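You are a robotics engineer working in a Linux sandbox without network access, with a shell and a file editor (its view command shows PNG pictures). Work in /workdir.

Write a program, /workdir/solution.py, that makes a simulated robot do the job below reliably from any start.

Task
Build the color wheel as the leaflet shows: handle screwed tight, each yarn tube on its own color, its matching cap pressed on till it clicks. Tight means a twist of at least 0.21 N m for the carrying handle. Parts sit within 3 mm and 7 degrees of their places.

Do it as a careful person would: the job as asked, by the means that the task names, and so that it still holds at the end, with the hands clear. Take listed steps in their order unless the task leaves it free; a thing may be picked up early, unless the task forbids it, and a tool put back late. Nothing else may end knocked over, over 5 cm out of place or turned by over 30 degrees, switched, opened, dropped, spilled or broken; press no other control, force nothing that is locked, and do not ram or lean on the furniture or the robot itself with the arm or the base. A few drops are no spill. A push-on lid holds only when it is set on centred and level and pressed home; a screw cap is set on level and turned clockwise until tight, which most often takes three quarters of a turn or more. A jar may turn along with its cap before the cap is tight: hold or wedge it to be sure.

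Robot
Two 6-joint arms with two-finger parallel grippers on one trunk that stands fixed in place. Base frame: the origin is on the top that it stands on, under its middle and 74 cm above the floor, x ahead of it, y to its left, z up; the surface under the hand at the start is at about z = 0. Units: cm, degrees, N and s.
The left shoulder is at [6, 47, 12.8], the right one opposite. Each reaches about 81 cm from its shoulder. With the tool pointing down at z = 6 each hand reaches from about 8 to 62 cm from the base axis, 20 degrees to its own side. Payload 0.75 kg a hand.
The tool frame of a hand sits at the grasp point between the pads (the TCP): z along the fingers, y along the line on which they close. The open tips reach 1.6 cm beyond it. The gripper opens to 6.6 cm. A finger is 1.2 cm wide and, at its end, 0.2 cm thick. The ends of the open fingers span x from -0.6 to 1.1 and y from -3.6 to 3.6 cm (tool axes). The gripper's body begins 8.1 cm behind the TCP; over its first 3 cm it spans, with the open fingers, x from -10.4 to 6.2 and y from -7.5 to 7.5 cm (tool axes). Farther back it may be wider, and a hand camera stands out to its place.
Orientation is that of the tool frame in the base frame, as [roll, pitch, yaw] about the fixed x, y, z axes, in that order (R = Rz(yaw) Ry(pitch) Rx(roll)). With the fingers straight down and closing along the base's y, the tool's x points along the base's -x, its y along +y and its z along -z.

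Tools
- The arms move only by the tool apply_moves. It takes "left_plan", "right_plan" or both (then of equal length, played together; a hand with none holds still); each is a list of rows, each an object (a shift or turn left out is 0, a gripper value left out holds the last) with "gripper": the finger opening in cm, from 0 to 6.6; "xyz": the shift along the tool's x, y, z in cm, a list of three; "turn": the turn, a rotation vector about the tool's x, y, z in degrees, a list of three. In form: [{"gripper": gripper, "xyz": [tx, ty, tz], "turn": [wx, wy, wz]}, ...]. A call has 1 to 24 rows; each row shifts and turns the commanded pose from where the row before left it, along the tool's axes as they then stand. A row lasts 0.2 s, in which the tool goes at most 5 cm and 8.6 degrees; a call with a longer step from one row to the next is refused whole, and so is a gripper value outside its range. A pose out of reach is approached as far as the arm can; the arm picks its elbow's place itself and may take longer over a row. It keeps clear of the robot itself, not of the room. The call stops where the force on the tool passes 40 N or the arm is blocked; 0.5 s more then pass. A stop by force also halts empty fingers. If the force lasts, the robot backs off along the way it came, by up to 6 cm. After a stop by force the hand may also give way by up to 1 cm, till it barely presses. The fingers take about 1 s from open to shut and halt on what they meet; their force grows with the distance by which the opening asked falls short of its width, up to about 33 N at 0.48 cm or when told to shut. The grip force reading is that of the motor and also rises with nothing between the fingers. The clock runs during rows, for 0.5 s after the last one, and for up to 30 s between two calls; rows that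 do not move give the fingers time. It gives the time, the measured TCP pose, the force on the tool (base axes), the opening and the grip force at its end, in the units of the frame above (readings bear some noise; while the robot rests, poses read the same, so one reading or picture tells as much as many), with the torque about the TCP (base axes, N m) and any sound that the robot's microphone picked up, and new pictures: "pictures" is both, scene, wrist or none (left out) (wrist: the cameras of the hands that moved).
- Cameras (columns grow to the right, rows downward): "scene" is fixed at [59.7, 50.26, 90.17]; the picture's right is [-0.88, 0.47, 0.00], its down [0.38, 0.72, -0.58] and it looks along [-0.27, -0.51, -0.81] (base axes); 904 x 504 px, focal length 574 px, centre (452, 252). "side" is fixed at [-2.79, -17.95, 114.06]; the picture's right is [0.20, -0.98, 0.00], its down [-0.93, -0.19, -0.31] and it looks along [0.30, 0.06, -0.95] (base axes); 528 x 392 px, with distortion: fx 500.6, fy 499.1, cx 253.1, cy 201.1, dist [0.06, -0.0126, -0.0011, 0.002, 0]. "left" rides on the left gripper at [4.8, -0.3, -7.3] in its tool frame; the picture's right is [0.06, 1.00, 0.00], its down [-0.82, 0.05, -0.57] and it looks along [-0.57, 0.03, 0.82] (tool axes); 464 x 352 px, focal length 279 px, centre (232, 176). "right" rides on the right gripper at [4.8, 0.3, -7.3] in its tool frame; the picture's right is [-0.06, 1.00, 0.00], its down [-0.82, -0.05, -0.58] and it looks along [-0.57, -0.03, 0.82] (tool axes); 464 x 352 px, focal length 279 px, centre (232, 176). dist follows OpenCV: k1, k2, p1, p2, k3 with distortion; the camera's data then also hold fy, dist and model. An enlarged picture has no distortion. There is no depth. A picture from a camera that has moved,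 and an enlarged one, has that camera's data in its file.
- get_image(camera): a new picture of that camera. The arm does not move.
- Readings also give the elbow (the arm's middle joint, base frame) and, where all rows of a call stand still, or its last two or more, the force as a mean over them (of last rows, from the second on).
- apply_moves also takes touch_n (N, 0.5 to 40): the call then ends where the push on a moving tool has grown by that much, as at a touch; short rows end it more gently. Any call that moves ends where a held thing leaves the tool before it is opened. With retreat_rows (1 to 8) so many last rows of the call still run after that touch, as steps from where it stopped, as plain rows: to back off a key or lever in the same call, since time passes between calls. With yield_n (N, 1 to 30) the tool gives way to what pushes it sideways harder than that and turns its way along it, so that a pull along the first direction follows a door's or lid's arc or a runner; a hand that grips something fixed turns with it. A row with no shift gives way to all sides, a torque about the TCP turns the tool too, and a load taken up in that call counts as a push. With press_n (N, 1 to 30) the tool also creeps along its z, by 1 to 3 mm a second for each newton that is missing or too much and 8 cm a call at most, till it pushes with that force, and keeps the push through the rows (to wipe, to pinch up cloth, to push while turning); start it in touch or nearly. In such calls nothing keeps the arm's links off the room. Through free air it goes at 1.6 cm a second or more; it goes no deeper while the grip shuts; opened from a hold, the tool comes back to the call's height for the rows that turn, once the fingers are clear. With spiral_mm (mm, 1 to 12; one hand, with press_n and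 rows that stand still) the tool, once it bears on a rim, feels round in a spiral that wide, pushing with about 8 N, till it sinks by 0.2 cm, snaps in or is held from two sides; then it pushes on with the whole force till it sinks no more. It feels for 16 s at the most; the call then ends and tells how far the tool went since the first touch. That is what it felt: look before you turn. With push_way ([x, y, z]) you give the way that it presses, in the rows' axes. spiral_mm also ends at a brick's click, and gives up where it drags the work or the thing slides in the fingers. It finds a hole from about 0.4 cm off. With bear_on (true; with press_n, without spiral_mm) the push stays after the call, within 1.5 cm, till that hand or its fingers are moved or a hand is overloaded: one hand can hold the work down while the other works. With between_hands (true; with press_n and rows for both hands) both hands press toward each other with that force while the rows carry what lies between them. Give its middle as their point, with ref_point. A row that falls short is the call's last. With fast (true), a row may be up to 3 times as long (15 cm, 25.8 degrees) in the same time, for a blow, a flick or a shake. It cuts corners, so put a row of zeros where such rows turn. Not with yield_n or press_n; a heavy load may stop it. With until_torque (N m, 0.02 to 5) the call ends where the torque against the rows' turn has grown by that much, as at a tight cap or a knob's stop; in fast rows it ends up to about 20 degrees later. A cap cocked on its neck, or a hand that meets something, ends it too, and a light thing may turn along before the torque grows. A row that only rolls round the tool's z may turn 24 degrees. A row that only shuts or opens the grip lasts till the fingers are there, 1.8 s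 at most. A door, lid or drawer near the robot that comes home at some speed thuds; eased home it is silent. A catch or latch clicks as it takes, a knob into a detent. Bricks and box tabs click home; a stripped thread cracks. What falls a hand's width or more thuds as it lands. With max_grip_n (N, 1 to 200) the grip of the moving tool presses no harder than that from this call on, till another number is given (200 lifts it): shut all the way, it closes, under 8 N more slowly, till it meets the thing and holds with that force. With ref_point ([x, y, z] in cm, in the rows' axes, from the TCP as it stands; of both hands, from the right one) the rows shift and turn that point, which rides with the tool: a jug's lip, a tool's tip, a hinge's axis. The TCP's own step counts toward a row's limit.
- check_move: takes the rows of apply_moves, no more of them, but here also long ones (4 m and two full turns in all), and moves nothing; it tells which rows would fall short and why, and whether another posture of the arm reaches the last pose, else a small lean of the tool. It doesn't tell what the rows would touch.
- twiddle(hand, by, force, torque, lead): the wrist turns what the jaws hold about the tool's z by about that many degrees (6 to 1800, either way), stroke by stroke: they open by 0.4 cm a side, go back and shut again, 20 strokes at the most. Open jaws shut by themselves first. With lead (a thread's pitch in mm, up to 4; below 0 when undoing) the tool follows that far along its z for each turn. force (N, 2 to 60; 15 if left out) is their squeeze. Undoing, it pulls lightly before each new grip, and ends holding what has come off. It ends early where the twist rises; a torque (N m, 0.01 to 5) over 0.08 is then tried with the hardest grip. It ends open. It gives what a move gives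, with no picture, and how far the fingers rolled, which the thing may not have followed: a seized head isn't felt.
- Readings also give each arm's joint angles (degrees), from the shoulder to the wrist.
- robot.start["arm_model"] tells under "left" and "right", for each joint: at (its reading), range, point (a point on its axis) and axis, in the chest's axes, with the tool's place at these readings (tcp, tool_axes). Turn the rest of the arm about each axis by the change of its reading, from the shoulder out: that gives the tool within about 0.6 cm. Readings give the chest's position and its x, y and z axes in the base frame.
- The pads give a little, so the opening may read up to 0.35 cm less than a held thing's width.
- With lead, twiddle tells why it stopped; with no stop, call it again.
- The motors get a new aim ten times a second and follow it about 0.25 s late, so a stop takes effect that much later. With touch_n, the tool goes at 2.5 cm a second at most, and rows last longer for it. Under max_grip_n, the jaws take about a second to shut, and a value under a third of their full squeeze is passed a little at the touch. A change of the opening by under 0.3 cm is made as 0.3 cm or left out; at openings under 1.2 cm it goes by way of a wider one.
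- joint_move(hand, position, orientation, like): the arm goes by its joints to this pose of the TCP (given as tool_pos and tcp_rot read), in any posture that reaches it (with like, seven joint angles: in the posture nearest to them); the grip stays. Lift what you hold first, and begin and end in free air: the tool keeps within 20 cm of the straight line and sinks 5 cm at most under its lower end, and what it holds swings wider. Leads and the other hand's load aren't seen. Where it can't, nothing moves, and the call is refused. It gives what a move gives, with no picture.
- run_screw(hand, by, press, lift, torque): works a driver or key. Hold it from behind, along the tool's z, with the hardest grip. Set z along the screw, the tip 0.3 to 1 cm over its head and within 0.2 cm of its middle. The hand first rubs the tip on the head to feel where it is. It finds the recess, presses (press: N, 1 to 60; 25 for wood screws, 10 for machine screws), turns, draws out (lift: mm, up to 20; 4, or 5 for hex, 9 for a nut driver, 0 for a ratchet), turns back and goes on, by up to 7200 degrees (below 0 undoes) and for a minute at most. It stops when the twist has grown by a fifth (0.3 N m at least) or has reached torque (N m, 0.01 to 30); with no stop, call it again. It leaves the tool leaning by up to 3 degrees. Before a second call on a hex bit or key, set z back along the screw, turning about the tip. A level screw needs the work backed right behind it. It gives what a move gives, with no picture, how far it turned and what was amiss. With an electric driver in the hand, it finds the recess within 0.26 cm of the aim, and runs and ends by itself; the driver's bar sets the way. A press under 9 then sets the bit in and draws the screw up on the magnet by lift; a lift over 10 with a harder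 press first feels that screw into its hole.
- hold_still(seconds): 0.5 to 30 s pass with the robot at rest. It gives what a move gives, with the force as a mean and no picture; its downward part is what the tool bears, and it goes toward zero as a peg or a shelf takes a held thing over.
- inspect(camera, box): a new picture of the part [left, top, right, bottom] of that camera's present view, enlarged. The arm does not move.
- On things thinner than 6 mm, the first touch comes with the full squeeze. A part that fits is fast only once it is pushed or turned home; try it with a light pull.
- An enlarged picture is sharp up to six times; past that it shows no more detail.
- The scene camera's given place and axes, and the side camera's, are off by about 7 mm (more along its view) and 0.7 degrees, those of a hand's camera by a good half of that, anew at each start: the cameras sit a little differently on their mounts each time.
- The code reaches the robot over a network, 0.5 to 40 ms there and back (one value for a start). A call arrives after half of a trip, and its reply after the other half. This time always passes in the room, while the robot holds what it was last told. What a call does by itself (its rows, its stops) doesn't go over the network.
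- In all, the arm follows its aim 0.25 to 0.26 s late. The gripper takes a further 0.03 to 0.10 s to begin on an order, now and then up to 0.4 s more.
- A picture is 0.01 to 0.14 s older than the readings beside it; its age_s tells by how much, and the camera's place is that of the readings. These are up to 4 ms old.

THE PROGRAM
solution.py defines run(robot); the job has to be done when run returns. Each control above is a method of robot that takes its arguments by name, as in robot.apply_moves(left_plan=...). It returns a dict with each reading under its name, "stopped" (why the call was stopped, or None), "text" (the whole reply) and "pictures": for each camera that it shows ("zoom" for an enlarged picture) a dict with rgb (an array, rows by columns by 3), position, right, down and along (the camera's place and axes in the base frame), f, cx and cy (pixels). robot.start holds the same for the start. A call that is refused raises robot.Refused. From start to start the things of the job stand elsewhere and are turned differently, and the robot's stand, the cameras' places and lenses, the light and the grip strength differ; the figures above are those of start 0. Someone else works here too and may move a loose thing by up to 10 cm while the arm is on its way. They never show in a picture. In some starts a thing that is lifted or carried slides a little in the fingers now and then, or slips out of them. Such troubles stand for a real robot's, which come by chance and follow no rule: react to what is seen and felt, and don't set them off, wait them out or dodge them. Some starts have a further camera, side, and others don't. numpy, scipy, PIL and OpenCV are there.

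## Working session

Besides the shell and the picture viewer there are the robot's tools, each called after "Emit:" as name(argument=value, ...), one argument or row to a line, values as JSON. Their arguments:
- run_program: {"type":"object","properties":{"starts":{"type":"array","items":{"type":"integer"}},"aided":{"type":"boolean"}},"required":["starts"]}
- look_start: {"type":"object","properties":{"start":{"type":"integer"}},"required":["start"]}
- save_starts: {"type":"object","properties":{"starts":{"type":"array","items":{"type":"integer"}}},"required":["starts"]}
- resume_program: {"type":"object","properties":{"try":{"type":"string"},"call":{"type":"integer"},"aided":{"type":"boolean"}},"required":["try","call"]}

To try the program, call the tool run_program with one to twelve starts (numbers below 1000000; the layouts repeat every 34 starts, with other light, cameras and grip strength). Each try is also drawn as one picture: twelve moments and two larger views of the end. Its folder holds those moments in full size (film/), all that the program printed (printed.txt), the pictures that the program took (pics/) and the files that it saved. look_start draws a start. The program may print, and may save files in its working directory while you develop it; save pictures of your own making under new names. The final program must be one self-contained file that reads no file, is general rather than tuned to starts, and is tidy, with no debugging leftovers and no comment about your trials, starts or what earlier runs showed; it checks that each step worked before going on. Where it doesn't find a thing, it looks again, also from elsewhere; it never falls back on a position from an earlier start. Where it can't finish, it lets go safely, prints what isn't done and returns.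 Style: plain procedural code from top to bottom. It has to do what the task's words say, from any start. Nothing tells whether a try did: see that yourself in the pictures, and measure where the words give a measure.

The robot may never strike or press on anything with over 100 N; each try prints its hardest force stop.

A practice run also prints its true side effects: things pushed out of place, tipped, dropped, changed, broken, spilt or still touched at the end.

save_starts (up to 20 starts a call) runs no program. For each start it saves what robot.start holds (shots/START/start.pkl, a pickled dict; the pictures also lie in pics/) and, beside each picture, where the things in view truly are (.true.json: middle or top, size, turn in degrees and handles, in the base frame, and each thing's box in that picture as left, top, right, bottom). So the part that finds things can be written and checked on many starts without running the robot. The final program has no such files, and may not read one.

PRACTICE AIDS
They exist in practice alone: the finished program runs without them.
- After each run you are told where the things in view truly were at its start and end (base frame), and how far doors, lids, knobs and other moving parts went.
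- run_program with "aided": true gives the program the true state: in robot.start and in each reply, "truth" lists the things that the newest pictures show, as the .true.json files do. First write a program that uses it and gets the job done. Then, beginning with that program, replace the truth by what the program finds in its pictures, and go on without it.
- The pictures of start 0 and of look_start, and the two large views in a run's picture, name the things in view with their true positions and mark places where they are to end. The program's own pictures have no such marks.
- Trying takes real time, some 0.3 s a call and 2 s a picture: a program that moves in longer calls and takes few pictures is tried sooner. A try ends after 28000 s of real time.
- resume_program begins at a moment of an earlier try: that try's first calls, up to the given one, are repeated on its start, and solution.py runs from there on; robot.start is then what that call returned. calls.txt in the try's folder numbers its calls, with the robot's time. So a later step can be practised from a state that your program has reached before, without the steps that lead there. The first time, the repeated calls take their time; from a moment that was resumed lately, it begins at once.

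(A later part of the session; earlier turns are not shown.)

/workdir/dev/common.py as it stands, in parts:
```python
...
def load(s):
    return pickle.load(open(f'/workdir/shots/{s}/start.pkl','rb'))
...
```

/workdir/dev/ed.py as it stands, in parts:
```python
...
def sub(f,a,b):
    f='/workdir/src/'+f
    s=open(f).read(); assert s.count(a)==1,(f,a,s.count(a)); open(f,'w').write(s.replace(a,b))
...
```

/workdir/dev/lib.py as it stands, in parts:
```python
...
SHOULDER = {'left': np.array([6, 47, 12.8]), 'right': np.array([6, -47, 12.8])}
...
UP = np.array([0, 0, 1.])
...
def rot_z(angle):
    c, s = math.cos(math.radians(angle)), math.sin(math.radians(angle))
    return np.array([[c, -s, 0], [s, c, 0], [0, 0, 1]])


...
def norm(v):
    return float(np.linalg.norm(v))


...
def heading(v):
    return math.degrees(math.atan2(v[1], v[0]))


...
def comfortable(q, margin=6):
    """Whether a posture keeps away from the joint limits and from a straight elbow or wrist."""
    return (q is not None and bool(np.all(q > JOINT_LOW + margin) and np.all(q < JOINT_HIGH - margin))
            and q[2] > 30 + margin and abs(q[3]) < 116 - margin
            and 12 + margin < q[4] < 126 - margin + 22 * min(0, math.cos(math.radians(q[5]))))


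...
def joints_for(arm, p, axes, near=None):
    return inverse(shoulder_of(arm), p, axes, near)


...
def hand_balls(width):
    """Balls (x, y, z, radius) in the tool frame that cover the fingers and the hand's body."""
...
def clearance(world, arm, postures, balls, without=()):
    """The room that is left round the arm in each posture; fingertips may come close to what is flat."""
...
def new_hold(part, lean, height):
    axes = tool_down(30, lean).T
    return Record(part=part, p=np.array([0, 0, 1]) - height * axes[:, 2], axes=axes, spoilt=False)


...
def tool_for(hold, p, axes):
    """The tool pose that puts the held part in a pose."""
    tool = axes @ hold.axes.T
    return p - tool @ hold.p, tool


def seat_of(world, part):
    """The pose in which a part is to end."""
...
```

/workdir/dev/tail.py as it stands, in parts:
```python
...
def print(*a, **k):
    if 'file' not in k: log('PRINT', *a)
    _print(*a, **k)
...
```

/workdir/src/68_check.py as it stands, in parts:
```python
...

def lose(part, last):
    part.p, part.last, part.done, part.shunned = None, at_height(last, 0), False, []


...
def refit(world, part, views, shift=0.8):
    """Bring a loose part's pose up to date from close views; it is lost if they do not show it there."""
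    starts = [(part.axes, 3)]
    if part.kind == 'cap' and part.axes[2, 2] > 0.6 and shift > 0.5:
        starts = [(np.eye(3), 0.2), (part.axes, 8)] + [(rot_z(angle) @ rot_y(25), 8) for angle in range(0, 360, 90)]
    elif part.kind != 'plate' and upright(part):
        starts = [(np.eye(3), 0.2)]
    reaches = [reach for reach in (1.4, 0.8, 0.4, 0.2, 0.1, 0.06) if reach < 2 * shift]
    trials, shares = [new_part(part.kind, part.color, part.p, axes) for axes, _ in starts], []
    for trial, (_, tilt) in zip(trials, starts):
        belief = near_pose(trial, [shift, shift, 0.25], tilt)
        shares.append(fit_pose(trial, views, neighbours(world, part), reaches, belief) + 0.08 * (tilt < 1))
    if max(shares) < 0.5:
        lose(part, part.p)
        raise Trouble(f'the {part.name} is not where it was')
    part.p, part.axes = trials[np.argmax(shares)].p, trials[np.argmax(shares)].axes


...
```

```bash
cd /workdir; cat src/80_gauge.py src/90_steps.py; cat dev/tail.py dev/build.py dev/ed.py dev/lg.sh
```

```text
# ---------------------------------------------------------------- gauging over the wheel
#
# Each view is first tied to the wheel's pattern and the plate. What is then measured in it holds
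# for the wheel, whatever is left of the arms' errors.

def landmarks(world, view, reach, others):
    """Known points of the wheel and the seated plate, with their pixels and normals in a view."""
    pixels = max(2, round(reach * view.f / norm(view.place - at_height(world.wheel, 0))))
    local, found, normals = sector_edges(view, world.wheel, pixels)
    points = on_wheel(world.wheel, local)
    keep = sample(open_area(view), found, True, 0) > 0 if len(found) else np.zeros(0, bool)
    for other in others:
        keep &= ~hidden_by(other, view.place, points, 0.3)
    marks = [(points[keep], found[keep], normals[keep])]
    if world.plate.done:
        plate = world.plate
        local, found, normals, _ = find_edges(view, plate, reach, [other for other in others if other is not plate])
        marks.append((plate.p + local @ plate.axes.T, found, normals))
    return [np.concatenate(x) for x in zip(*marks)]


def carried_view(view, before, after):
    """The view as it would be had it moved along with a frame from one pose to another."""
    turn = after[1] @ before[1].T
    return Record(**{**vars(view), 'place': after[0] + turn @ (view.place - before[0]), 'axes': turn @ view.axes,
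                     'tool': (after[0] + turn @ (view.tool[0] - before[0]), turn @ view.tool[1])})


def anchored(world, view, pivot):
    """The view, shifted so that the landmarks show where they are known to be; None if they do not."""
    others = [part for part in world.parts if part.p is not None and norm((part.p - world.wheel)[:2]) < 16]

    def shifted(x):
        return carried_view(view, (pivot, np.eye(3)), (pivot + x[:3], turn_matrix(x[3:])))

    def misses(x):
        return ((project(shifted(x), points) - found) * normals).sum(1) * scale

    def residuals(x):
        return np.concatenate([softened(misses(x), reach), x / [0.4, 0.4, 0.2, 0.6, 0.6, 1]])

    x, scale = np.zeros(6), norm(view.place - pivot) / view.f
    for prepare in (open_area, smoothed, color_labels):
        prepare(view)
    for reach in (0.8, 0.4, 0.2, 0.1, 0.06):
        points, found, normals = landmarks(world, shifted(x), reach, others)
        if len(points) < 35:
            return None
        x = least_squares(residuals, x, max_nfev=10).x
    return shifted(x) if np.mean(np.abs(misses(x)) < 0.02 + scale) > 0.6 else None


def mask_fingers(view, arm):
    for side in (-1, 1):
        corners = (FINGER_OUTLINE + [0, arm.width / 2 - 0.1, 0]) * [1.15, side, 1]
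        cover(open_area(view), view, arm.p + corners @ arm.axes.T)


def field_of(part, seat):
    """The middle and the half height of what a view of a part's seat has to show."""
    return (at_height(seat, 7.5), 8.5) if part.color else (at_height(seat, 5), 11)


def watch_postures(world, stance):
    """Two postures from which the other arm sees the part over its seat, from different sides."""
    arm, part = stance.arm, stance.hold.part
    target = stance.p + (ENTRY[part.kind] + BODY[part.kind][0][1] + 1) * UP
    marks = target + np.vstack([circle(1.5, z, np.arange(0, 360, 60))[0] for z in (0, 2)])
    standing = [other for other in obstacles(world, [part]) if other.done and other.kind != 'plate']
    hand, radii = balls_at(arm, [stance.q], HAND_BALLS)
    postures, sides = [], [stance.tool[:, 0]]

    def cost(place):
        hidden = np.any([marks[:, 0] > np.inf] + [hidden_by(other, place, marks, -0.1) for other in standing], 0).mean()
        beside = np.linalg.norm(np.cross(hand[0] - target, unit(place - target)), axis=1) - radii
        side = unit(at_height(place - target, 0))
        return 4 * hidden + max(0, 2 - beside.min()) + 3 * (side @ sides[-1]) ** 2 + norm(place - target) / 30

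    for _ in range(2):
        q = best_view(world, arm.other, field_of(part, stance.p)[0], (24, 30), (52, 64), cost, [stance.q, stance.above])
        if q is None:
            raise Trouble(f'the {arm.other.name} hand finds no place to watch from')
        postures.append(q)
        sides.append(unit(at_height(hand_camera(arm.other.name, arm.other.error, q)[0] - target, 0)))
    return postures


def watch(world, arm, postures, field):
    """Views by the other arm's camera, tied to the landmarks; each notes where the watched hand was."""
    views = []
    for q in sorted(postures, key=lambda q: norm(q - arm.other.q)):
        if norm(q - arm.other.q) > 3:
            travel(world, arm.other, q, OPEN, make_way=False)
        view = closeup(arm.other, *field)
        view.watched = arm.p, arm.axes
        mask_fingers(view, arm)
        views.append(anchored(world, view, field[0]))
    if not any(views):
        world.wheel_lost = True
        raise Trouble('the wheel base is not where it was')
    return list(filter(None, views))


def gauge(world, arm, postures, seat):
    """Measure the held part against the wheel, and take the result for its place in the hand."""
    part = arm.held.part
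    views = watch(world, arm, postures, field_of(part, seat))
    views = [carried_view(view, view.watched, (arm.p, arm.axes)) for view in views]
    own = anchored(world, look(arm), at_height(seat, 6)) if part.kind != 'plate' else None
    trial = new_part(part.kind, part.color, part.p, part.axes)
    near = near_pose(part, 0.4, 4)

    def belief(p, axes):
        centred = [(p - own.tool[0]) @ own.tool[1][:, 1] / 0.12] if own else []
        return [*centred, axes[:, 2] @ arm.axes[:, 1] / 0.015, *near(p, axes)]

    share = fit_pose(trial, views, neighbours(world, part), (1.2, 0.6, 0.3, 0.15, 0.1, 0.06), belief)
    if share < 0.4:
        arm.held.spoilt = part.kind != 'plate'
        raise Trouble(f'the {part.name} does not sit in the hand as it should')
    arm.held = hold_between(arm.p, arm.axes, part, trial)
    update_pose(arm)


def measure(world, part, views, start):
    """Fit a part that stands on the wheel; it is lost if the views do not show it."""
    trial = new_part(part.kind, part.color, *start)
    if fit_pose(trial, views, neighbours(world, part), (0.6, 0.3, 0.15, 0.1, 0.06), near_pose(trial, 0.4, 3)) < 0.4:
        lose(part, start[0])
        raise Trouble(f'the {part.name} is not to be seen on its seat')
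    part.p, part.axes = trial.p, trial.axes


# ---------------------------------------------------------------- the steps of the job

def seating_pose(world, arm):
    """The tool pose that puts the held part on its seat."""
    part = arm.held.part
    p, axes = seat_of(world, part)
    return tool_for(arm.held, p, matching_axes(part.axes, new_part(part.kind, None, p, axes)))


def hover(world, arm, *heights):
    """Take the held part through these heights over its first touch with its seat."""
    p, tool = seating_pose(world, arm)
    for height in heights:
        glide(arm, p + (ENTRY[arm.held.part.kind] + height) * UP, tool, step=1.5, rest=1)


def line_up(world, arm):
    """Come down to just over the first touch, again and again until the part's lower end is well centred."""
    part = arm.held.part
    for tolerance in (0.07, 0.08, 0.1, 0.12, 0.15):
        hover(world, arm, 0.55, 0.25)
        lower_end = part.p + BODY[part.kind][0][1] * part.axes[:, 2]
        if norm((lower_end - seat_of(world, part)[0])[:2]) < tolerance:
            return
        hover(world, arm, 1.4, 0.9)


def insert(world, arm, postures):
    """Bring the held part down onto its seat; where it meets a rim it is lifted and gauged anew."""
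    part = arm.held.part
    seat = seat_of(world, part)[0]
    hover(world, arm, 1.8)
    gauge(world, arm, postures, seat)
    for _ in range(4):
        hover(world, arm, 1.3, 0.9)
        gauge(world, arm, postures, seat)
        line_up(world, arm)
        p, tool = seating_pose(world, arm)
        lower(arm, p - 0.1 * UP, tool, 0.5, 0.35)
        if part.p[2] - seat[2] < (0.7 if part.kind == 'cap' else 0.45):
            return
        check_grip(arm)
        hover(world, arm, 1.8)
    arm.held.spoilt = part.kind != 'plate'
    raise Trouble(f'the {part.name} does not go onto its seat')


def press(arm, depth):
    """Push down by small steps until there is a click; whether there was one."""
    p, axes = arm.p, arm.axes
    for deeper in np.arange(0.3, depth + 0.01, 0.3):
        if arm.clicks:
            break
        glide(arm, p - deeper * UP, axes, free=False)
    return arm.clicks > 0


def twist(arm, sink):
    """Turn the held handle clockwise as far as the wrist goes or until it is tight; the angle and whether it is."""
    handle, start = arm.held.part, arm.q[5]
    path, q = [], arm.q
    for angle in range(8, 330, 8):
        q = joints_for(arm, *tool_for(arm.held, handle.p - (sink + angle / 2900) * UP, rot_z(-angle) @ handle.axes), q)
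        if not comfortable(q, 3) or q[5] > 160:
            break
        path.append(q)
    reply = follow(arm, path, turn=8, free=False, until_torque=0.2) if path else {'stopped': None}
    return arm.q[5] - start, bool(reply['stopped']) and abs(arm.torque[2]) > TIGHT


TIGHT = 0.38


def screw_on(world, arm):
    """Screw the held handle down, stroke by stroke, until it is tight."""
    handle, turned = world.handle, 0
    for stroke in range(12):
        angle, tight = twist(arm, 0.05)
        turned += angle
        if tight:
            return
        arm.held = None
        set_grip(arm, 4.8)
        hold = new_hold(handle, 0, GRIP_HEIGHTS['handle'][0])
        p = tool_for(hold, handle.p, np.eye(3))[0]
        q = joints_for(arm, p, tool_down(heading(arm.axes[:, 0])), arm.q)
        path = [back for back in joint_line(q, np.array([*q[:5], -160])) if comfortable(back, 3)]
        follow(arm, path, turn=16)
        set_grip(arm, 0, GRIP_FORCE['handle'])
        handle.p, handle.axes = at_height(arm.p, handle.p[2]), np.eye(3)
        arm.held = hold_between(arm.p, arm.axes, handle, handle)
        check_grip(arm)
    raise Trouble('the handle does not get tight')


def seat(world, stance):
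    arm, part = stance.arm, stance.hold.part
    postures = watch_postures(world, stance)
    carry(world, stance)
    arm.clicks = 0
    insert(world, arm, postures)
    if part.kind == 'handle':
        screw_on(world, arm)
    if part.kind == 'cap':
        press(arm, 1.2)
    let_go(arm)
    p, axes = seat_of(world, part)
    views = watch(world, arm, postures, field_of(part, p))
    measure(world, part, views, (p - 0.5 * UP * (part.kind == 'handle'), axes))
    if part.kind == 'handle':
        measure(world, world.plate, views, (world.plate.p, world.plate.axes))
    part.done = True


def recover(world):
    """Bring the hands clear, and find again what has been lost."""
    for arm in world.arms:
        if arm.held:
            play(arm, [{}] * 4)
            if not gripping(arm):
                lose(arm.held.part, arm.p)
                arm.held = None
        if arm.stance and arm.held:
            stance, arm.stance = arm.stance, None
            glide(arm, at_height(arm.p, pose_at(arm, stance.above)[0][2]))
        elif arm.stance:
            let_go(arm)
    search(world)


def advance(world, part):
    """One move of a part: onto its seat if an arm can put it there, else to a better place."""
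    holder = next((arm for arm in world.arms if arm.held), None)
    if part.p is None:
        raise Trouble(f'the {part.name} is not to be found')
    if not (holder or part.oriented or part.kind in ('spacer', 'plate') or part.axes[2, 2] > 0.8):
        examine(world, part)
    takes = [Record(arm=holder, hold=holder.held, cost=0)] if holder else taking_stances(world, part)
    taking, leaving, final = plan_move(world, part, takes)
    if holder or take(world, taking):
        (seat if final else put_down)(world, leaving)


def install(world, part):
    troubled = False
    for _ in range(8):
        try:
            if troubled:
                recover(world)
            troubled = False
            advance(world, part)
            if part.done:
                return
        except Trouble as trouble:
            print(f'{part.name}: {trouble}')
            troubled = True
    raise Trouble(f'gave up on the {part.name}')


def start_up(robot):
    world = new_world(robot)
    views = calibrate(world)
    views += survey(world, 10, earlier=views)
    find_fixtures(world, views)
    for part in world.parts:
        part.last = np.array([33, 25 if part.color else -35, 0])
    detect(world, world.parts, views)
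    search(world)
    return world


def run(robot):
    world = start_up(robot)
    for part in world.parts:
        install(world, part)
    for arm in world.arms:
        park(world, arm)


# ================================================================ development only
import pickle, time, copy, json, os, traceback
CFG = json.load(open('/workdir/dev/cfg.json'))
np.set_printoptions(precision=2, suppress=True, linewidth=200)
LOG = open('log.txt', 'w', buffering=1)
ST = Record(calls=0, t=0, n=0, truth={}, world=None, pics=0)
def log(*a): print(f'[{ST.calls} {ST.t:.0f}s]', *a, file=LOG)
class Spy:
    def __init__(s, robot): s.r = robot; s.start = robot.start; s.Refused = robot.Refused
    def __getattr__(s, name):
        def call(**k):
            ST.calls += 1
            r = getattr(s.r, name)(**k); ST.t = r.get('time_s', ST.t)
            if r.get('truth'):
                t = r['truth']; ST.truth = {x['name']: x for x in (t if isinstance(t, list) else t['things'])}
            for l in r['text'].split('\n'):
                if l.startswith('heard'): log(l)
            if r.get('stopped'): log('STOP', r['stopped'])
            return r
        return call
def tr(p):
    n = {'tube': f'{p.color} yarn tube', 'cap': f'{p.color} tube cap', 'spacer': 'long spacer', 'plate': 'tube guide plate', 'handle': 'carrying handle'}[p.kind]
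    t = ST.truth.get(n)
    return f"T{t['centre']} t{t['tilt']}" if t else ''
def ps(p): return f'{p.name} {p.p} up{p.axes[:, 2] * 57.3} h{heading(p.axes[:, 0]):.1f} {tr(p)}' if p.p is not None else f'{p.name} lost'
def bare(v):
    return Record(**{**vars(v), 'hsv': None, 'smooth': None, 'labels': None, 'likeness': {}})
def snapshot(world):
    rob = world.robot
    for x in (world, *world.arms): x.robot = None
    s = pickle.dumps(world)
    for x in (world, *world.arms): x.robot = rob
    return s
def dump(name, **k):
    ST.n += 1
    pickle.dump(k, open(f'{ST.n:03d}_{name}.pkl', 'wb'))
def wrapf(name, after=None, before=None):
    f = globals()[name]
    def g(*a, **k):
        t = time.process_time(); b = before(*a, **k) if before else None
        r = f(*a, **k)
        if after: after(Record(r=r, b=b, dt=time.process_time() - t), *a, **k)
        return r
    globals()[name] = g
def sd(s):
    if not hasattr(s, 'tool'): return 'held'
    return f'{s.arm.name} c{s.cost:.1f} lean{lean_of(s.hold) * -np.sign(s.hold.axes[0, 2] + 1e-9):.0f} p{s.p} w{s.width:.1f} q{s.q.round()}'
_fit = fit_pose
def fit_pose(part, views, *a, **k):
    ST.share = _fit(part, views, *a, **k); ST.views = views
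    return ST.share
wrapf('plan_move', lambda o, w, p, t: log(f'PLAN {o.dt:.1f}s', p.name, '\n    take', sd(o.r[0]), '\n    seat' if o.r[2] else '\n    put', sd(o.r[1])))
def _rb(w, p, v, *a):
    if CFG.get('dump'): dump('refit', world=snapshot(w), part=p.name, views=[bare(x) for x in v], args=a, truth=ST.truth)
    return p.p
wrapf('refit', lambda o, w, p, v, *a: log('refit', ps(p), f'sh{ST.share:.2f} d{p.p - o.b}'), _rb)
def _lu(o, w, a):
    p = a.held.part; log('lined up', p.p + BODY[p.kind][0][1] * p.axes[:, 2] - seat_of(w, p)[0], 'calls', ST.calls - o.b)
wrapf('line_up', _lu, lambda w, a: ST.calls)
wrapf('refit_in_hand', lambda o, w, a: log('inhand', ps(a.held.part), f'sh{ST.share:.2f} d{a.held.p - o.b.p} {angle_between(a.held.axes[:, 2], o.b.axes[:, 2]):.1f}'), lambda w, a: a.held)
wrapf('right_way_round', lambda o, w, p, v: log('evidence', round(float(o.r), 2)))
wrapf('set_grip', lambda o, a, w, *f: log('grip', a.name, round(w, 1), '->', a.width))
wrapf('lower', lambda o, a, p, *x: log('lowered', a.p - p, 'F', a.force, ps(a.held.part).split(' up')[0] if a.held else ''))
wrapf('press', lambda o, a, d: log('pressed', o.r, a.force, a.held.part.p if a.held else a.p))
wrapf('twist', lambda o, a, *x: log('twist', o.r, a.torque, a.force, a.p))
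def _g(o, w, a, posts, seat):
    p = a.held.part
    log(f'gauge {o.dt:.1f}s', ps(p), f'sh{ST.share:.2f} n{len(ST.views)} miss{(p.p + BODY[p.kind][0][1] * p.axes[:, 2] - seat)[:2]} d{p.p - o.b[0]}')
    if CFG.get('dump'): dump('gauge', world=o.b[1], arm=a.name, seat=seat, views=ST.raw, truth=ST.truth, result=(p.p, p.axes))
def _gb(w, a, *x):
    ST.raw = []; return a.held.part.p, snapshot(w)
wrapf('gauge', _g, _gb)
ST.raw = []
def _a(o, w, v, pivot):
    ST.raw.append(bare(v))
    if o.r is None or CFG.get('anchors'): log('   anchor', v.hand, None if o.r is None else f'{pivot - v.place - (pivot - o.r.place) @ o.r.axes @ v.axes.T} {turn_vector(o.r.axes @ v.axes.T)} az{heading(v.place - pivot):.0f}')
wrapf('anchored', _a)
wrapf('measure', lambda o, w, p, *x: log('MEASURED', ps(p), f'sh{ST.share:.2f} off{p.p - seat_of(w, p)[0]}'))
wrapf('detect', lambda o, w, parts, v: log(f'detect {o.dt:.1f}s', *['\n    ' + ps(p) for p in parts]))
def _ck(w, part):
    open(f'state_{ST.calls:04d}.pkl', 'wb').write(snapshot(w))
wrapf('advance', None, _ck)
_print = print
def print(*a, **k):
    if 'file' not in k: log('PRINT', *a)
    _print(*a, **k)
_start_up = start_up
def start_up(robot):
    if CFG.get('state'):
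        w = pickle.load(open(CFG['state'], 'rb')); ST.calls = int(CFG['state'][-8:-4])
        for x in (w, *w.arms): x.robot = robot
    else:
        w = _start_up(robot)
    ST.world = w
    log('wheel', w.wheel)
    return w
_install = install
class Enough(BaseException): pass
def install(w, part):
    if [p.name for p in w.parts].index(part.name) >= CFG.get('count', 99): raise Enough
    if not part.done: _install(w, part)
_run = run
def run(robot):
    try:
        _run(Spy(robot))
    except Enough:
        pass
    except Exception:
        log(traceback.format_exc()); _print(traceback.format_exc()[-150:])
    log('END cpu', time.process_time())
import glob,sys,json
def source():
    return ''.join(open(f).read() for f in sorted(glob.glob('/workdir/src/*.py')))
if __name__=='__main__':
    open('/workdir/dev/lib.py','w').write(source())
    if len(sys.argv)>1:
        if sys.argv[1]=='final': open('/workdir/solution.py','w').write(source())
        else:
            json.dump(eval('dict('+sys.argv[1]+')'),open('/workdir/dev/cfg.json','w'))
            open('/workdir/solution.py','w').write(source()+open('/workdir/dev/tail.py').read())
import re
def sub(f,a,b):
    f='/workdir/src/'+f
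    s=open(f).read(); assert s.count(a)==1,(f,a,s.count(a)); open(f,'w').write(s.replace(a,b))
def setdef(f,name,new):
    """replace a whole top-level function"""
    f='/workdir/src/'+f; s=open(f).read()
    m=re.search(r'^def '+name+r'\(.*?(?=^\S|\Z)',s,re.S|re.M); assert m,name
    tail='\n\n\n' if m.end()<len(s) else '\n'
    body=new.strip('\n')
    open(f,'w').write(s[:m.start()]+(body+tail if body else '')+s[m.end():])
#!/bin/bash
# compact log view: lg.sh RUN from to
f=$(ls /workdir/runs/$1*/log.txt | head -1)
sed -n "${2:-1},${3:-9999}p" $f | sed -E 's/\[ +/[/g; s/ +\]/]/g; s/  +/ /g; s/ h-?[0-9.]+ / /; s/ 5[67]\.[0-9]*\]/]/' | cut -c1-${4:-170}
```

```bash
cd /workdir/dev; cat g2.py r2.py g1.py r1.py common.py; ls ../runs/024*/ | head -80
```

```text
from g1 import *
from d1 import tname
import lib
_l=lib.landmarks; S=[]
def lm(*a): r=_l(*a); S.append((a[1],r)); return r
lib.landmarks=lm
for f in sorted(glob.glob(f'/workdir/runs/{sys.argv[1]}*/*_gauge.pkl')):
    D,w,arm=loadg(f); part=arm.held.part; o=[]
    for k,v in enumerate(D['views']):
        S.clear(); a=anchored(w,v,field_of(part,D['seat'])[0]); vv,(P,F,N)=S[-1]
        m=np.abs(((project(a or vv,P)-F)*N).sum(1))*norm(v.place-D['seat'])/v.f; low=P[:,2]<2
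        o.append(f"{'ok' if a else 'NO'} {low.sum():3d}/{np.mean(m[low]<0.07) if low.any() else 0:.2f} {(~low).sum():3d}/{np.mean(m[~low]<0.07) if (~low).any() else 0:.2f}")
    print(f[-13:-10],part.name[:8].ljust(8),' | '.join(o))
from r1 import *
from d1 import tname
import lib
_f=lib.fit_pose; S=[]
def fp(*a,**k): S.append(_f(*a,**k)); return S[-1]
lib.fit_pose=fp
for f,D,w,p in refits(sys.argv[1]):
    t=D['truth'].get(tname(p)); S.clear(); p0=p.p
    if len(sys.argv)>2 and p.kind not in sys.argv[2]: continue
    if t and t['tilt']<3 and p.kind!='plate' and p.kind!='cap': p.axes=np.eye(3)
    try: refit(w,p,D['views'],*D['args'])
    except Trouble: print(f[-20:-10],p.name,'LOST',np.round(S,2),t and t['centre']-p0); continue
    if t: print(f[-20:-10],p.name,'2nd' if D['args'] else '   ',p.p-t['centre'],f"{angle_between(p.axes[:,2],UP):.0f}/{t['tilt']}",np.round(S,2))
from vis import *
import sys,glob
def loadg(f):
    D=pickle.load(open(f,'rb')); w=pickle.loads(D['world']); arm=[a for a in w.arms if a.name==D['arm']][0]
    return D,w,arm
def show(f,k=1.3):
    D,w,arm=loadg(f); part=arm.held.part; ims=[]
    t=new_part(part.kind,part.color,*D['result'])
    for v in D['views']:
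        a=anchored(w,v,at_height(D['seat'],6))
        im=draw(a or v,t,others=neighbours(w,part),k=k)
        others=[p for p in w.parts if p.p is not None and norm((p.p-w.wheel)[:2])<16]
        for u in landmarks(w,a or v,0.06,others)[1]*k: cv2.circle(im,(int(u[0]),int(u[1])),1,(255,255,0),-1)
        ims.append(im)
    return ims
if __name__=='__main__':
    fs=[glob.glob(f'/workdir/runs/{sys.argv[1]}*/{int(n):03d}_*.pkl')[0] for n in sys.argv[2:]]
    ims=sum((show(f) for f in fs),[])
    cm.save('s1.png',cm.sheet(ims,3))
from g1 import *
def refits(run):
    for f in sorted(glob.glob(f'/workdir/runs/{run}*/*_refit.pkl')):
        D=pickle.load(open(f,'rb')); w=pickle.loads(D['world']); p=[x for x in w.parts if x.name==D['part']][0]
        yield f,D,w,p
if __name__=='__main__':
    ims=[]
    for f,D,w,p in refits(sys.argv[1]):
        if int(f.split('/')[-1][:3]) in map(int,sys.argv[2:]):
            try: refit(w,p,D['views'],*D['args'])
            except Trouble: ims.append(D['views'][0].rgb); continue
            ims.append(draw(D['views'][0],p,others=neighbours(w,p),k=1))
    cm.save('s1.png',cm.sheet(ims,4))
import pickle, json, glob, numpy as np, cv2
def load(s):
    return pickle.load(open(f'/workdir/shots/{s}/start.pkl','rb'))
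def truth(s):
    t={}
    for f in glob.glob(f'/workdir/shots/{s}/pics/*.true.json'):
        for x in json.load(open(f))['things']: t[x['name']]=x
    return t
def save(name,rgb):
    cv2.imwrite('/workdir/view/'+name, cv2.cvtColor(np.ascontiguousarray(rgb),cv2.COLOR_RGB2BGR))
def sheet(ims,cols):
    h=max(i.shape[0] for i in ims); w=max(i.shape[1] for i in ims)
    rows=(len(ims)+cols-1)//cols
    o=np.zeros((rows*h,cols*w,3),np.uint8)
    for k,i in enumerate(ims):
        o[k//cols*h:k//cols*h+i.shape[0],k%cols*w:k%cols*w+i.shape[1]]=i
    return o
def loadpic(path):
    p=json.load(open(path+'.json')); p={k:(np.array(v,float) if isinstance(v,list) else v) for k,v in p.items()}
    p['rgb']=cv2.imread(path+'.png')[:,:,::-1].copy(); return p
def proj(p,X):
    d=np.asarray(X,float)-p['position']; z=d@p['along']
    return np.stack([p['cx']+p['f']*(d@p['right'])/z,p['cy']+p['f']*(d@p['down'])/z],-1)
def ray(p,uv):
    uv=np.asarray(uv,float); return p['along']+((uv[...,0:1]-p['cx'])*p['right']+(uv[...,1:2]-p['cy'])*p['down'])/p['f']
def onz(p,uv,z):
    d=ray(p,uv); return p['position']+d*((z-p['position'][2])/d[...,2:3])
def ortho(p,c,z,half,res):
    n=int(2*half/res); g=(np.arange(n)+.5)*res-half
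    X=np.stack([c[0]+g[None,:]+0*g[:,None],c[1]-g[:,None]+0*g[None,:],np.full((n,n),z)],-1)
    uv=proj(p,X).astype(np.float32)-0.5
    return cv2.remap(p['rgb'],uv[...,0],uv[...,1],cv2.INTER_CUBIC)
001_refit.pkl
002_refit.pkl
003_gauge.pkl
004_gauge.pkl
005_refit.pkl
006_refit.pkl
007_gauge.pkl
008_gauge.pkl
009_refit.pkl
010_refit.pkl
011_refit.pkl
012_refit.pkl
013_refit.pkl
014_refit.pkl
015_refit.pkl
016_refit.pkl
017_refit.pkl
018_refit.pkl
019_refit.pkl
020_refit.pkl
021_refit.pkl
022_gauge.pkl
023_gauge.pkl
024_refit.pkl
025_refit.pkl
026_refit.pkl
027_refit.pkl
028_refit.pkl
029_gauge.pkl
030_gauge.pkl
031_refit.pkl
032_refit.pkl
033_gauge.pkl
034_gauge.pkl
035_refit.pkl
036_refit.pkl
037_refit.pkl
038_refit.pkl
039_gauge.pkl
040_gauge.pkl
041_refit.pkl
042_refit.pkl
043_gauge.pkl
044_gauge.pkl
045_gauge.pkl
046_refit.pkl
047_refit.pkl
048_refit.pkl
049_refit.pkl
050_refit.pkl
051_refit.pkl
052_refit.pkl
053_refit.pkl
054_refit.pkl
055_refit.pkl
056_refit.pkl
057_gauge.pkl
058_gauge.pkl
059_refit.pkl
060_refit.pkl
061_refit.pkl
062_refit.pkl
063_refit.pkl
calls.txt
film
film.png
log.txt
pics
printed.txt
solution.py
state_0054.pkl
state_0098.pkl
state_0141.pkl
state_0153.pkl
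state_0173.pkl
state_0187.pkl
state_0208.pkl
state_0279.pkl
state_0297.pkl
state_0340.pkl
```

View /workdir/start0/pics/000_scene.png

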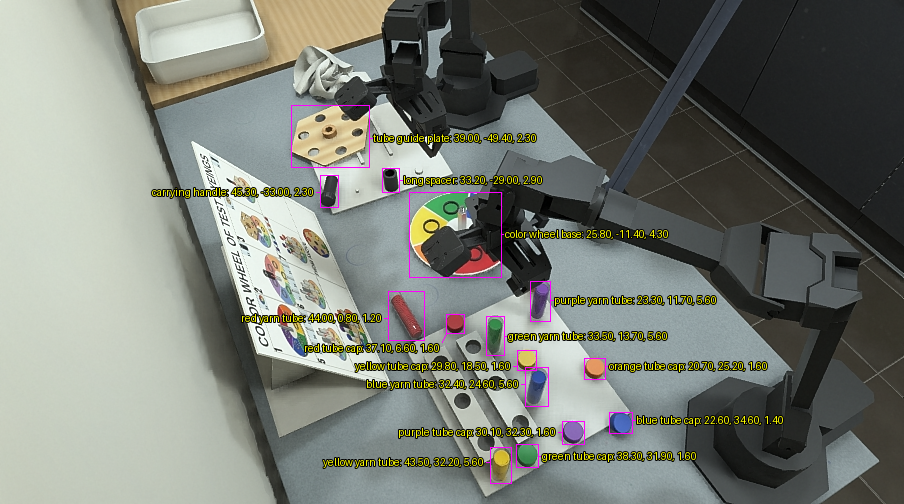

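```bash
cd /workdir/dev; cat > e1.py <<'EOF'
from ed import *
sub('68_check.py',"    if max(shares) < 0.5:\n","    if max(shares) < LEAST_SHARE[part.kind]:\n")
sub('68_check.py',"def lose(part, last):","LEAST_SHARE = {'spacer': 0.5, 'plate': 0.5, 'handle': 0.35, 'tube': 0.62, 'cap': 0.5}      # of a part's edges\n\n\ndef lose(part, last):")
sub('80_gauge.py',"if len(points) < 35:","if len(points) < 22:")
EOF
python e1.py; python build.py; python r2.py 024 | head -70; python build.py "dump=1"
```

```text
start0/001 spacer     [-0.1   0.1   0.09] 0/0 [0.72]
start0/002 spacer 2nd [-0.03  0.21 -0.23] 0/0 [0.92]
start0/005 plate     [ 0.17  0.11 -0.05] 4/5 [0.91]
start0/006 plate 2nd [ 0.23  0.09 -0.14] 4/5 [0.86]
start0/009 handle     [ 0.04  0.14 -0.05] 87/87 [0.57]
start0/010 handle     [-0.03  0.17  0.23] 89/87 [0.45]
start0/011 handle     [-0.02  0.2  -0.14] 86/87 [0.57]
start0/012 handle     [ 0.08  0.31 -0.24] 89/87 [0.61]
start0/013 handle 2nd [ 0.1   0.36 -0.26] 88/87 [0.66]
start0/014 handle     [ 0.06  0.17 -0.39] 93/95 [0.67]
start0/015 handle 2nd [ 0.27  0.13 -0.39] 88/95 [0.61]
start0/016 handle     [0.15 0.06 0.04] 95/95 [0.56]
start0/017 handle     [0.14 0.16 0.01] 96/95 [0.52]
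start0/018 handle     [0.27 0.17 0.18] 92/95 [0.59]
start0/019 handle 2nd [ 0.17  0.15 -0.12] 95/95 [0.52]
start0/020 handle     [ 0.18  0.1  -0.01] 0/0 [0.76]
start0/021 handle 2nd [ 0.28  0.03 -0.32] 0/0 [0.83]
start0/024 red tube     [-0.15  0.54  0.27] 90/90 [0.92]
start0/025 red tube     [-0.27  0.17  0.15] 89/90 [0.92]
start0/026 red tube 2nd [-0.24  0.26  0.06] 89/90 [0.81]
start0/027 red tube     [0.08 0.2  0.09] 0/0 [1.]
start0/028 red tube 2nd [ 0.09  0.17 -0.04] 0/0 [1.]
start0/031 orange tube     [-0.32  0.02  0.14] 0/0 [1.]
start0/032 orange tube 2nd [-0.44  0.05 -0.21] 0/0 [1.]
start0/035 yellow tube     [-0.2   0.04  0.34] 0/0 [1.]
start0/036 yellow tube 2nd [-0.16  0.08  0.08] 0/0 [0.9]
start0/037 yellow tube     [-0.33  0.02  0.11] 0/0 [1.]
start0/038 yellow tube 2nd [-0.32 -0.05 -0.1 ] 0/0 [1.]
start0/041 purple tube     [-0.18  0.08 -0.03] 0/0 [0.9]
start0/042 purple tube 2nd [ 0.07 -0.5  -0.84] 0/0 [0.9]
start0/046 blue tube     [-0.2   0.18  0.02] 0/0 [1.]
start0/047 blue tube LOST [0.4] [-0.18  0.79 -0.06]
start0/048 blue tube LOST [0.52] [ 2.23 -0.18 -2.78]
start0/049 blue tube     [-0.25  0.07  0.17] 81/83 [0.9]
start0/050 blue tube     [-0.17  0.07 -0.01] 83/83 [0.93]
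start0/051 blue tube     [-0.4   0.06 -0.06] 81/83 [0.99]
start0/052 blue tube 2nd [-0.42  0.09 -0.08] 80/83 [0.98]
start0/053 blue tube     [-0.16  0.14  0.04] 92/90 [0.93]
start0/054 blue tube 2nd [-0.2   0.21 -0.09] 93/90 [0.94]
start0/055 blue tube     [0.02 0.19 0.13] 0/0 [1.]
start0/056 blue tube 2nd [ 0.13  0.25 -0.2 ] 0/0 [0.9]
start0/059 green tube     [-0.16  0.02  0.12] 0/0 [1.]
start0/060 green tube LOST [0.3] [-0.37  0.14 -0.11]
start0/061 green tube LOST [0.] [-14.04  -0.48  -3.43]
start0/062 green tube     [-0.14  0.18  0.06] 92/90 [0.81]
start0/063 green tube     [-0.24  0.16  0.41] 91/90 [0.78]
```

Emit:
run_program(
  starts=[4],
  aided=true,
)

```text
start 4: the program ran to its end; ended at 193 s after 174 calls; force stops 0; side effects: none; picture: runs/025_start4/film.png
truly, at the start (base frame, cm): color wheel base middle [34.2, 1.8, 4.3], turned -91.0 degrees; long spacer middle [33.3, -22.2, 2.9], turned -34.0 degrees; tube guide plate middle [23.0, -35.8, 2.1], turned 9.0 degrees; red yarn tube middle [27.7, 27.2, 5.6], turned -82.0 degrees; orange yarn tube middle [27.3, 32.1, 5.6], turned -105.0 degrees; yellow yarn tube middle [23.3, 20.3, 5.6], turned 142.0 degrees; green yarn tube middle [29.2, 38.9, 5.6], turned -119.0 degrees; blue yarn tube middle [35.9, 29.6, 5.6], turned -88.0 degrees; purple yarn tube middle [45.3, 34.8, 5.6], turned 18.0 degrees; carrying handle middle [44.2, -36.3, 2.3], turned -150.0 degrees; red tube cap middle [29.8, 20.1, 1.6], turned -150.0 degrees; orange tube cap middle [39.8, 42.7, 1.6], turned 149.0 degrees; yellow tube cap middle [37.6, 15.9, 1.6], turned -15.0 degrees; green tube cap middle [45.6, 18.6, 1.6], turned 110.0 degrees; blue tube cap middle [18.9, 35.0, 1.6], turned -55.0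 degrees; purple tube cap middle [46.1, 42.3, 1.4], turned 132.0 degrees
truly, at the end (base frame, cm): color wheel base middle [34.2, 1.8, 4.3], turned -91.0 degrees; long spacer middle [34.2, 1.8, 3.1], turned -47.0 degrees; tube guide plate middle [34.2, 1.8, 6.2], turned 29.0 degrees; red yarn tube middle [27.7, 27.2, 5.6], turned -82.0 degrees; orange yarn tube middle [27.3, 32.1, 5.6], turned -105.0 degrees; yellow yarn tube middle [23.3, 20.3, 5.6], turned 142.0 degrees; green yarn tube middle [29.2, 38.9, 5.6], turned -119.0 degrees; blue yarn tube middle [35.9, 29.6, 5.6], turned -88.0 degrees; purple yarn tube middle [45.3, 34.8, 5.6], turned 18.0 degrees; carrying handle middle [44.1, -36.0, 2.3], turned 135.0 degrees; red tube cap middle [29.8, 20.1, 1.6], turned -150.0 degrees; orange tube cap middle [39.8, 42.7, 1.6], turned 149.0 degrees; yellow tube cap middle [37.6, 15.9, 1.6], turned -15.0 degrees; green tube cap middle [45.6, 18.6, 1.6], turned 110.0 degrees; blue tube cap middle [18.9, 35.0, 1.6], turned -55.0 degrees; purple tube cap middle [46.1, 42.3, 1.4], turned 132.0 degrees
spacer: the spacer is not where it was
handle: neither arm reaches the place of the handle
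handle: neither arm reaches the place of the handle
handle: neither arm reaches the place of the handle
handle: neither arm reaches the place of the handle
handle: neither arm reaches the place of the handle
handle: neither arm reaches the place of the handle
handle: neither arm reaches the place of the handle
handle: neither arm reaches the place of the handle
~~~~~^^^^^^^^^
  File "solution.py", line 1989, in install
    raise Trouble(f'gave up on the {part.name}')
<run_path>.Trouble: gave up on the handle
```

```bash
cd /workdir/dev; bash lg.sh 025 1 60; cat p2.py
```

```text
[54 64s] detect 5.9s 
 spacer [33.26 -22.33 3.09] up[0. 0.] T[33.3, -22.2, 2.9] t0 
 plate [22.94 -35.92 2.39] up[-4.43 0.47] T[23.0, -35.8, 2.1] t5 
 handle [44.25 -36.36 2.27] up[49.7 28.37 2.83] T[44.2, -36.3, 2.3] t87 
 red tube [28.13 26.98 5.66] up[0. 0.] T[27.7, 27.2, 5.6] t0 
 orange tube [27.95 32.17 5.64] up[0. 0.] T[27.3, 32.1, 5.6] t0 
 yellow tube [23.61 19.89 5.52] up[0. 0.] T[23.3, 20.3, 5.6] t0 
 purple tube [45.96 34.7 5.57] up[0. 0.] T[45.3, 34.8, 5.6] t0 
 blue tube [36.27 30.39 5.7] up[0. 0.] T[35.9, 29.6, 5.6] t0 
 green tube [29.45 38.66 5.41] up[0. 0.] T[29.2, 38.9, 5.6] t0 
 red cap [30.07 19.94 1.79] up[0.6 1.05] T[29.8, 20.1, 1.6] t0 
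 orange cap [40.23 42.66 1.91] up[-1.26 -3.56] T[39.8, 42.7, 1.6] t0 
 yellow cap [37.82 15.82 1.63] up[-0.71 -1.89] T[37.6, 15.9, 1.6] t0 
 purple cap [46.58 42.23 1.59] up[24.99 -1.72 51.53] T[46.1, 42.3, 1.4] t26 
 blue cap [19.25 34.84 1.76] up[12.31 4.43 55.79] T[18.9, 35.0, 1.6] t0 
 green cap [45.91 18.62 1.67] up[0.26 1.05] T[45.6, 18.6, 1.6] t0
[54 64s] wheel [34.49 1.64 -0.68]
[54 64s] PLAN 0.1s spacer 
 take right c0.0 lean10 p[33.26 -22.33 3.09] w5.4 q[42. 5. 120. 1. 45. -4.] 
 seat right c0.2 lean10 p[34.49 1.64 3.1] w5.4 q[62. 40. 63. -6. 68. 33.]
[56 74s] PRINT spacer: the spacer is not where it was
[64 83s] detect 0.1s 
 spacer [33.48 -22.22 2.84] up[0. 0.] T[33.3, -22.2, 2.9] t0
[64 83s] PLAN 0.1s spacer 
 take right c0.0 lean10 p[33.48 -22.22 2.84] w5.4 q[42. 6. 120. 1. 44. -4.] 
 seat right c0.2 lean10 p[34.49 1.64 3.1] w5.4 q[62. 40. 63. -6. 68. 33.]
[66 86s] refit spacer [33.54 -22.25 2.66] up[-0.03 0.01] T[33.3, -22.2, 2.9] t0 sh0.76 d[0.06 -0.03 -0.18]
[68 88s] refit spacer [33.56 -22.21 2.6] up[-0.02 0.04] T[33.3, -22.2, 2.9] t0 sh0.73 d[0.01 0.04 -0.06]
[71 91s] grip right 0 -> 2.86
[79 100s] gauge 0.3s spacer [34.3 1.6 12.39] up[-0.68 -0.2] T[34.0, 1.7, 12.4] t0 sh0.84 n2 miss[-0.17 -0.04] d[-0.29 -0.04 0.06]
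[85 104s] gauge 0.2s spacer [34.39 1.77 11.23] up[1.3 1.09] T[34.1, 1.9, 11.2] t1 sh0.79 n2 miss[-0.15 0.09] d[-0.01 0.02 -0.19]
[95 114s] lined up [-0. -0.03 5.85] calls 10
[112 126s] lowered [0.02 0.08 0.1] F [0.6 1.8 9.2] spacer [34.51 1.73 3.1]
[113 128s] grip right 5.4 -> 5.45
[117 131s] MEASURED spacer [34.55 1.63 3.09] up[-0.22 -0.41] T[34.2, 1.8, 3.1] t0 sh0.70 off[0.05 -0.01 -0.01]
[117 131s] PLAN 0.0s plate 
 take right c0.2 lean10 p[22.94 -35.92 2.39] w5.6 q[42. -24. 155. -14. 39. 43.] 
 seat right c0.2 lean10 p[34.49 1.64 6.2] w5.6 q[62. 39. 60. -6. 72. 34.]
[119 134s] refit plate [23.08 -35.88 1.92] up[-4.23 0.72] T[23.0, -35.8, 2.1] t5 sh0.91 d[0.15 0.05 -0.46]
[121 136s] refit plate [23.11 -35.83 1.91] up[-4.49 0.75] T[23.0, -35.8, 2.1] t5 sh0.82 d[0.03 0.04 -0.01]
[124 138s] grip right 0 -> 2.83
[132 152s] gauge 0.4s plate [34.28 1.73 11.13] up[-0.09 0.72] T[34.0, 1.8, 11.2] t1 sh0.82 n2 miss[-0.22 0.07] d[-0.1 -0.04 -0.06]
[137 157s] gauge 0.2s plate [34.53 1.7 10.83] up[-0.53 -0.14] T[34.2, 1.8, 10.9] t1 sh0.81 n2 miss[0.05 0.06] d[-0. -0.01 0.05]
[143 163s] lined up [-0.02 0.08 2.47] calls 6
[145 164s] lowered [0.05 0.02 3.03] F [1.1 1. 2.3] plate [34.54 1.67 9.13]
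[151 171s] gauge 0.3s plate [34.41 1.58 10.25] up[0.63 0.23] T[34.1, 1.7, 10.3] t0 sh0.82 n2 miss[-0.09 -0.07] d[0.03 -0.06 -0.11]
[157 177s] lined up [-0.04 0.06 2.61] calls 6
[165 183s] lowered [-0.05 0.03 0.07] F [-0.2 1.6 6.1] plate [34.44 1.67 6.17]
[166 184s] grip right 5.6 -> 5.64
[170 188s] MEASURED plate [34.51 1.61 6.17] up[0.32 0.13] T[34.2, 1.8, 6.2] t0 sh0.83 off[0.02 -0.03 -0.03]
[172 191s] refit handle [44.16 -36.23 2.11] up[49.44 28.87 2.25] T[44.1, -36.0, 2.3] t87 sh0.50 d[-0.09 0.13 -0.16]
[172 191s] evidence 0.84
[174 193s] refit handle [44.1 -36.17 2.04] up[48.95 29.65 2.8] T[44.1, -36.0, 2.3] t87 sh0.70 d[-0.06 0.06 -0.07]
[174 193s] evidence 3.08
[174 193s] PRINT handle: neither arm reaches the place of the handle
[174 193s] PRINT handle: neither arm reaches the place of the handle
[174 193s] PRINT handle: neither arm reaches the place of the handle
[174 193s] PRINT handle: neither arm reaches the place of the handle
[174 193s] PRINT handle: neither arm reaches the place of the handle
[174 193s] PRINT handle: neither arm reaches the place of the handle
from d1 import *
import cProfile,pstats
W=pickle.load(open('worlds.pkl','rb'))
def sd(s): return f'{s.arm.name[0]} c{s.cost:.1f} l{lean_of(s.hold) * -np.sign(s.hold.axes[0, 2] + 1e-9):.0f} {s.p.round()}'
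def test(s,verbose=True):
    w=new_world(Fake(s)); w.wheel,w.fixtures,w.parts=W[s]; w.spacer,w.plate,w.handle=w.parts[:3]
    for p in w.parts:
        t=time.time(); o=[]
        for k in range(3):
            try: a,b,fin=plan_move(w,p,taking_stances(w,p))
            except Trouble as e: o.append('FAIL '+str(e)); p.p,p.axes=seat_of(w,p); break
            o.append(sd(a)+' > '+sd(b)); p.p,p.axes=b.p,b.axes
            if fin: break
        p.done=True
        if verbose or 'FAIL' in o[-1]: print(s,p.name,f'{time.time()-t:.1f}',' | '.join(o))
for s in map(int,sys.argv[1:]): test(s)
```

```bash
cd /workdir/dev; cat > t1.py <<'EOF'
from d1 import *
w=pickle.load(open(sorted(glob.glob('/workdir/runs/025*/state_*.pkl'))[-1],'rb'))
for f in w.fixtures: print(f.kind,f.p,heading(f.axes[:,0]))
p=w.handle
for arm in w.arms:
    hold=new_hold(p,0,2.4); s,ax=seat_of(w,p)
    for spin in range(0,360,60):
        tcp,tool=tool_for(hold,s,rot_z(spin))
        way=[joints_for(arm,tcp+sh,tool) for sh in (0*UP,3.3*UP,6*UP)]
        print(arm.name,spin,tcp,[q if q is None else q.round() for q in way],[comfortable(q,3) for q in way], clearance(w,arm,[q for q in way if q is not None],hand_balls(5.6),[p]) if way[0] is not None else '')
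W=pickle.load(open('worlds.pkl','rb'))
print([(s,round(min(norm((W[s][0]-SHOULDER[h])[:2]) for h in SHOULDER),1)) for s in W])
EOF
python t1.py
```

```text
Traceback (most recent call last):
  File "/workdir/dev/t1.py", line 2, in <module>
    w=pickle.load(open(sorted(glob.glob('/workdir/runs/025*/state_*.pkl'))[-1],'rb'))
                              ^^^^
NameError: name 'glob' is not defined. Did you forget to import 'glob'?
```

```bash
cd /workdir/dev; sed -i '1a import glob' t1.py; python t1.py
```

```text
pole [0. 0. 0.] 0.0
arm base [ 6. 47.  0.] 0.0
arm base [  6. -47.   0.] 0.0
wheel [34.49  1.64  0.  ] 0.0
board [32.73 29.32  0.  ] 2.1000000000000005
racks [32.73 29.32  0.  ] 2.1000000000000005
board [ 32.93 -32.67   0.  ] -6.46
pegs [ 32.93 -32.67   0.  ] -6.46
leaflet [50.53 -0.88  0.  ] 1.0599999999999996
left 0 [34.49  1.64 14.4 ] [array([-58.,  39.,  47.,   0.,  94.,  92.]), array([-58.,  41.,  37.,   0., 102.,  92.]), array([-58.,  45.,  24.,   0., 111.,  92.])] [np.True_, np.True_, np.False_] [ 4.61  7.74 10.38]
left 60 [34.49  1.64 14.4 ] [array([-58.,  39.,  47.,   0.,  94.,  32.]), array([-58.,  41.,  37.,   0., 102.,  32.]), array([-58.,  45.,  24.,   0., 111.,  32.])] [np.True_, np.True_, np.False_] [ 4.61  7.74 10.38]
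left 120 [34.49  1.64 14.4 ] [array([-58.,  39.,  47.,   0.,  94., -28.]), array([-58.,  41.,  37.,   0., 102., -28.]), array([-58.,  45.,  24.,   0., 111., -28.])] [np.True_, np.True_, np.False_] [ 4.61  7.74 10.38]
left 180 [34.49  1.64 14.4 ] [array([-58.,  39.,  47.,   0.,  94., -88.]), array([-58.,  41.,  37.,   0., 102., -88.]), array([-58.,  45.,  24.,   0., 111., -88.])] [np.True_, np.True_, np.False_] [ 4.61  7.74 10.38]
left 240 [34.49  1.64 14.4 ] [array([ -58.,   39.,   47.,    0.,   94., -148.]), array([ -58.,   41.,   37.,    0.,  102., -148.]), array([ -58.,   45.,   24.,    0.,  111., -148.])] [np.True_, np.True_, np.False_] [ 4.61  7.74 10.38]
left 300 [34.49  1.64 14.4 ] [array([-58.,  39.,  47.,   0.,  94., 152.]), array([-58.,  41.,  37.,   0., 102., 152.]), array([-58.,  45.,  24.,   0., 111., 152.])] [np.True_, np.True_, np.False_] [ 4.61  7.74 10.38]
right 0 [34.49  1.64 14.4 ] [array([  60.,   52.,   23.,    0.,  105., -150.]), None, None] [np.False_, False, False] [4.61]
right 60 [34.49  1.64 14.4 ] [array([ 60.,  52.,  23.,   0., 105., 150.]), None, None] [np.False_, False, False] [4.61]
right 120 [34.49  1.64 14.4 ] [array([ 60.,  52.,  23.,   0., 105.,  90.]), None, None] [np.False_, False, False] [4.61]
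right 180 [34.49  1.64 14.4 ] [array([ 60.,  52.,  23.,   0., 105.,  30.]), None, None] [np.False_, False, False] [4.61]
right 240 [34.49  1.64 14.4 ] [array([ 60.,  52.,  23.,   0., 105., -30.]), None, None] [np.False_, False, False] [4.61]
right 300 [34.49  1.64 14.4 ] [array([ 60.,  52.,  23.,   0., 105., -90.]), None, None] [np.False_, False, False] [4.61]
[(0, 40.7), (1, 53.8), (2, 43.6), (3, 34.0), (4, 53.3), (5, 45.7), (6, 45.0), (7, 42.2), (8, 48.7), (9, 49.7), (10, 46.0), (11, 46.0), (12, 38.1), (13, 46.3), (14, 40.5), (15, 41.5), (16, 42.4), (17, 47.8), (18, 41.8), (19, 44.8), (20, 41.7), (21, 42.9), (22, 39.9), (23, 50.3), (24, 47.2), (25, 44.3), (26, 45.6), (27, 47.2), (28, 45.0), (29, 45.5), (30, 41.5), (31, 42.1), (32, 49.2), (33, 48.3)]
```

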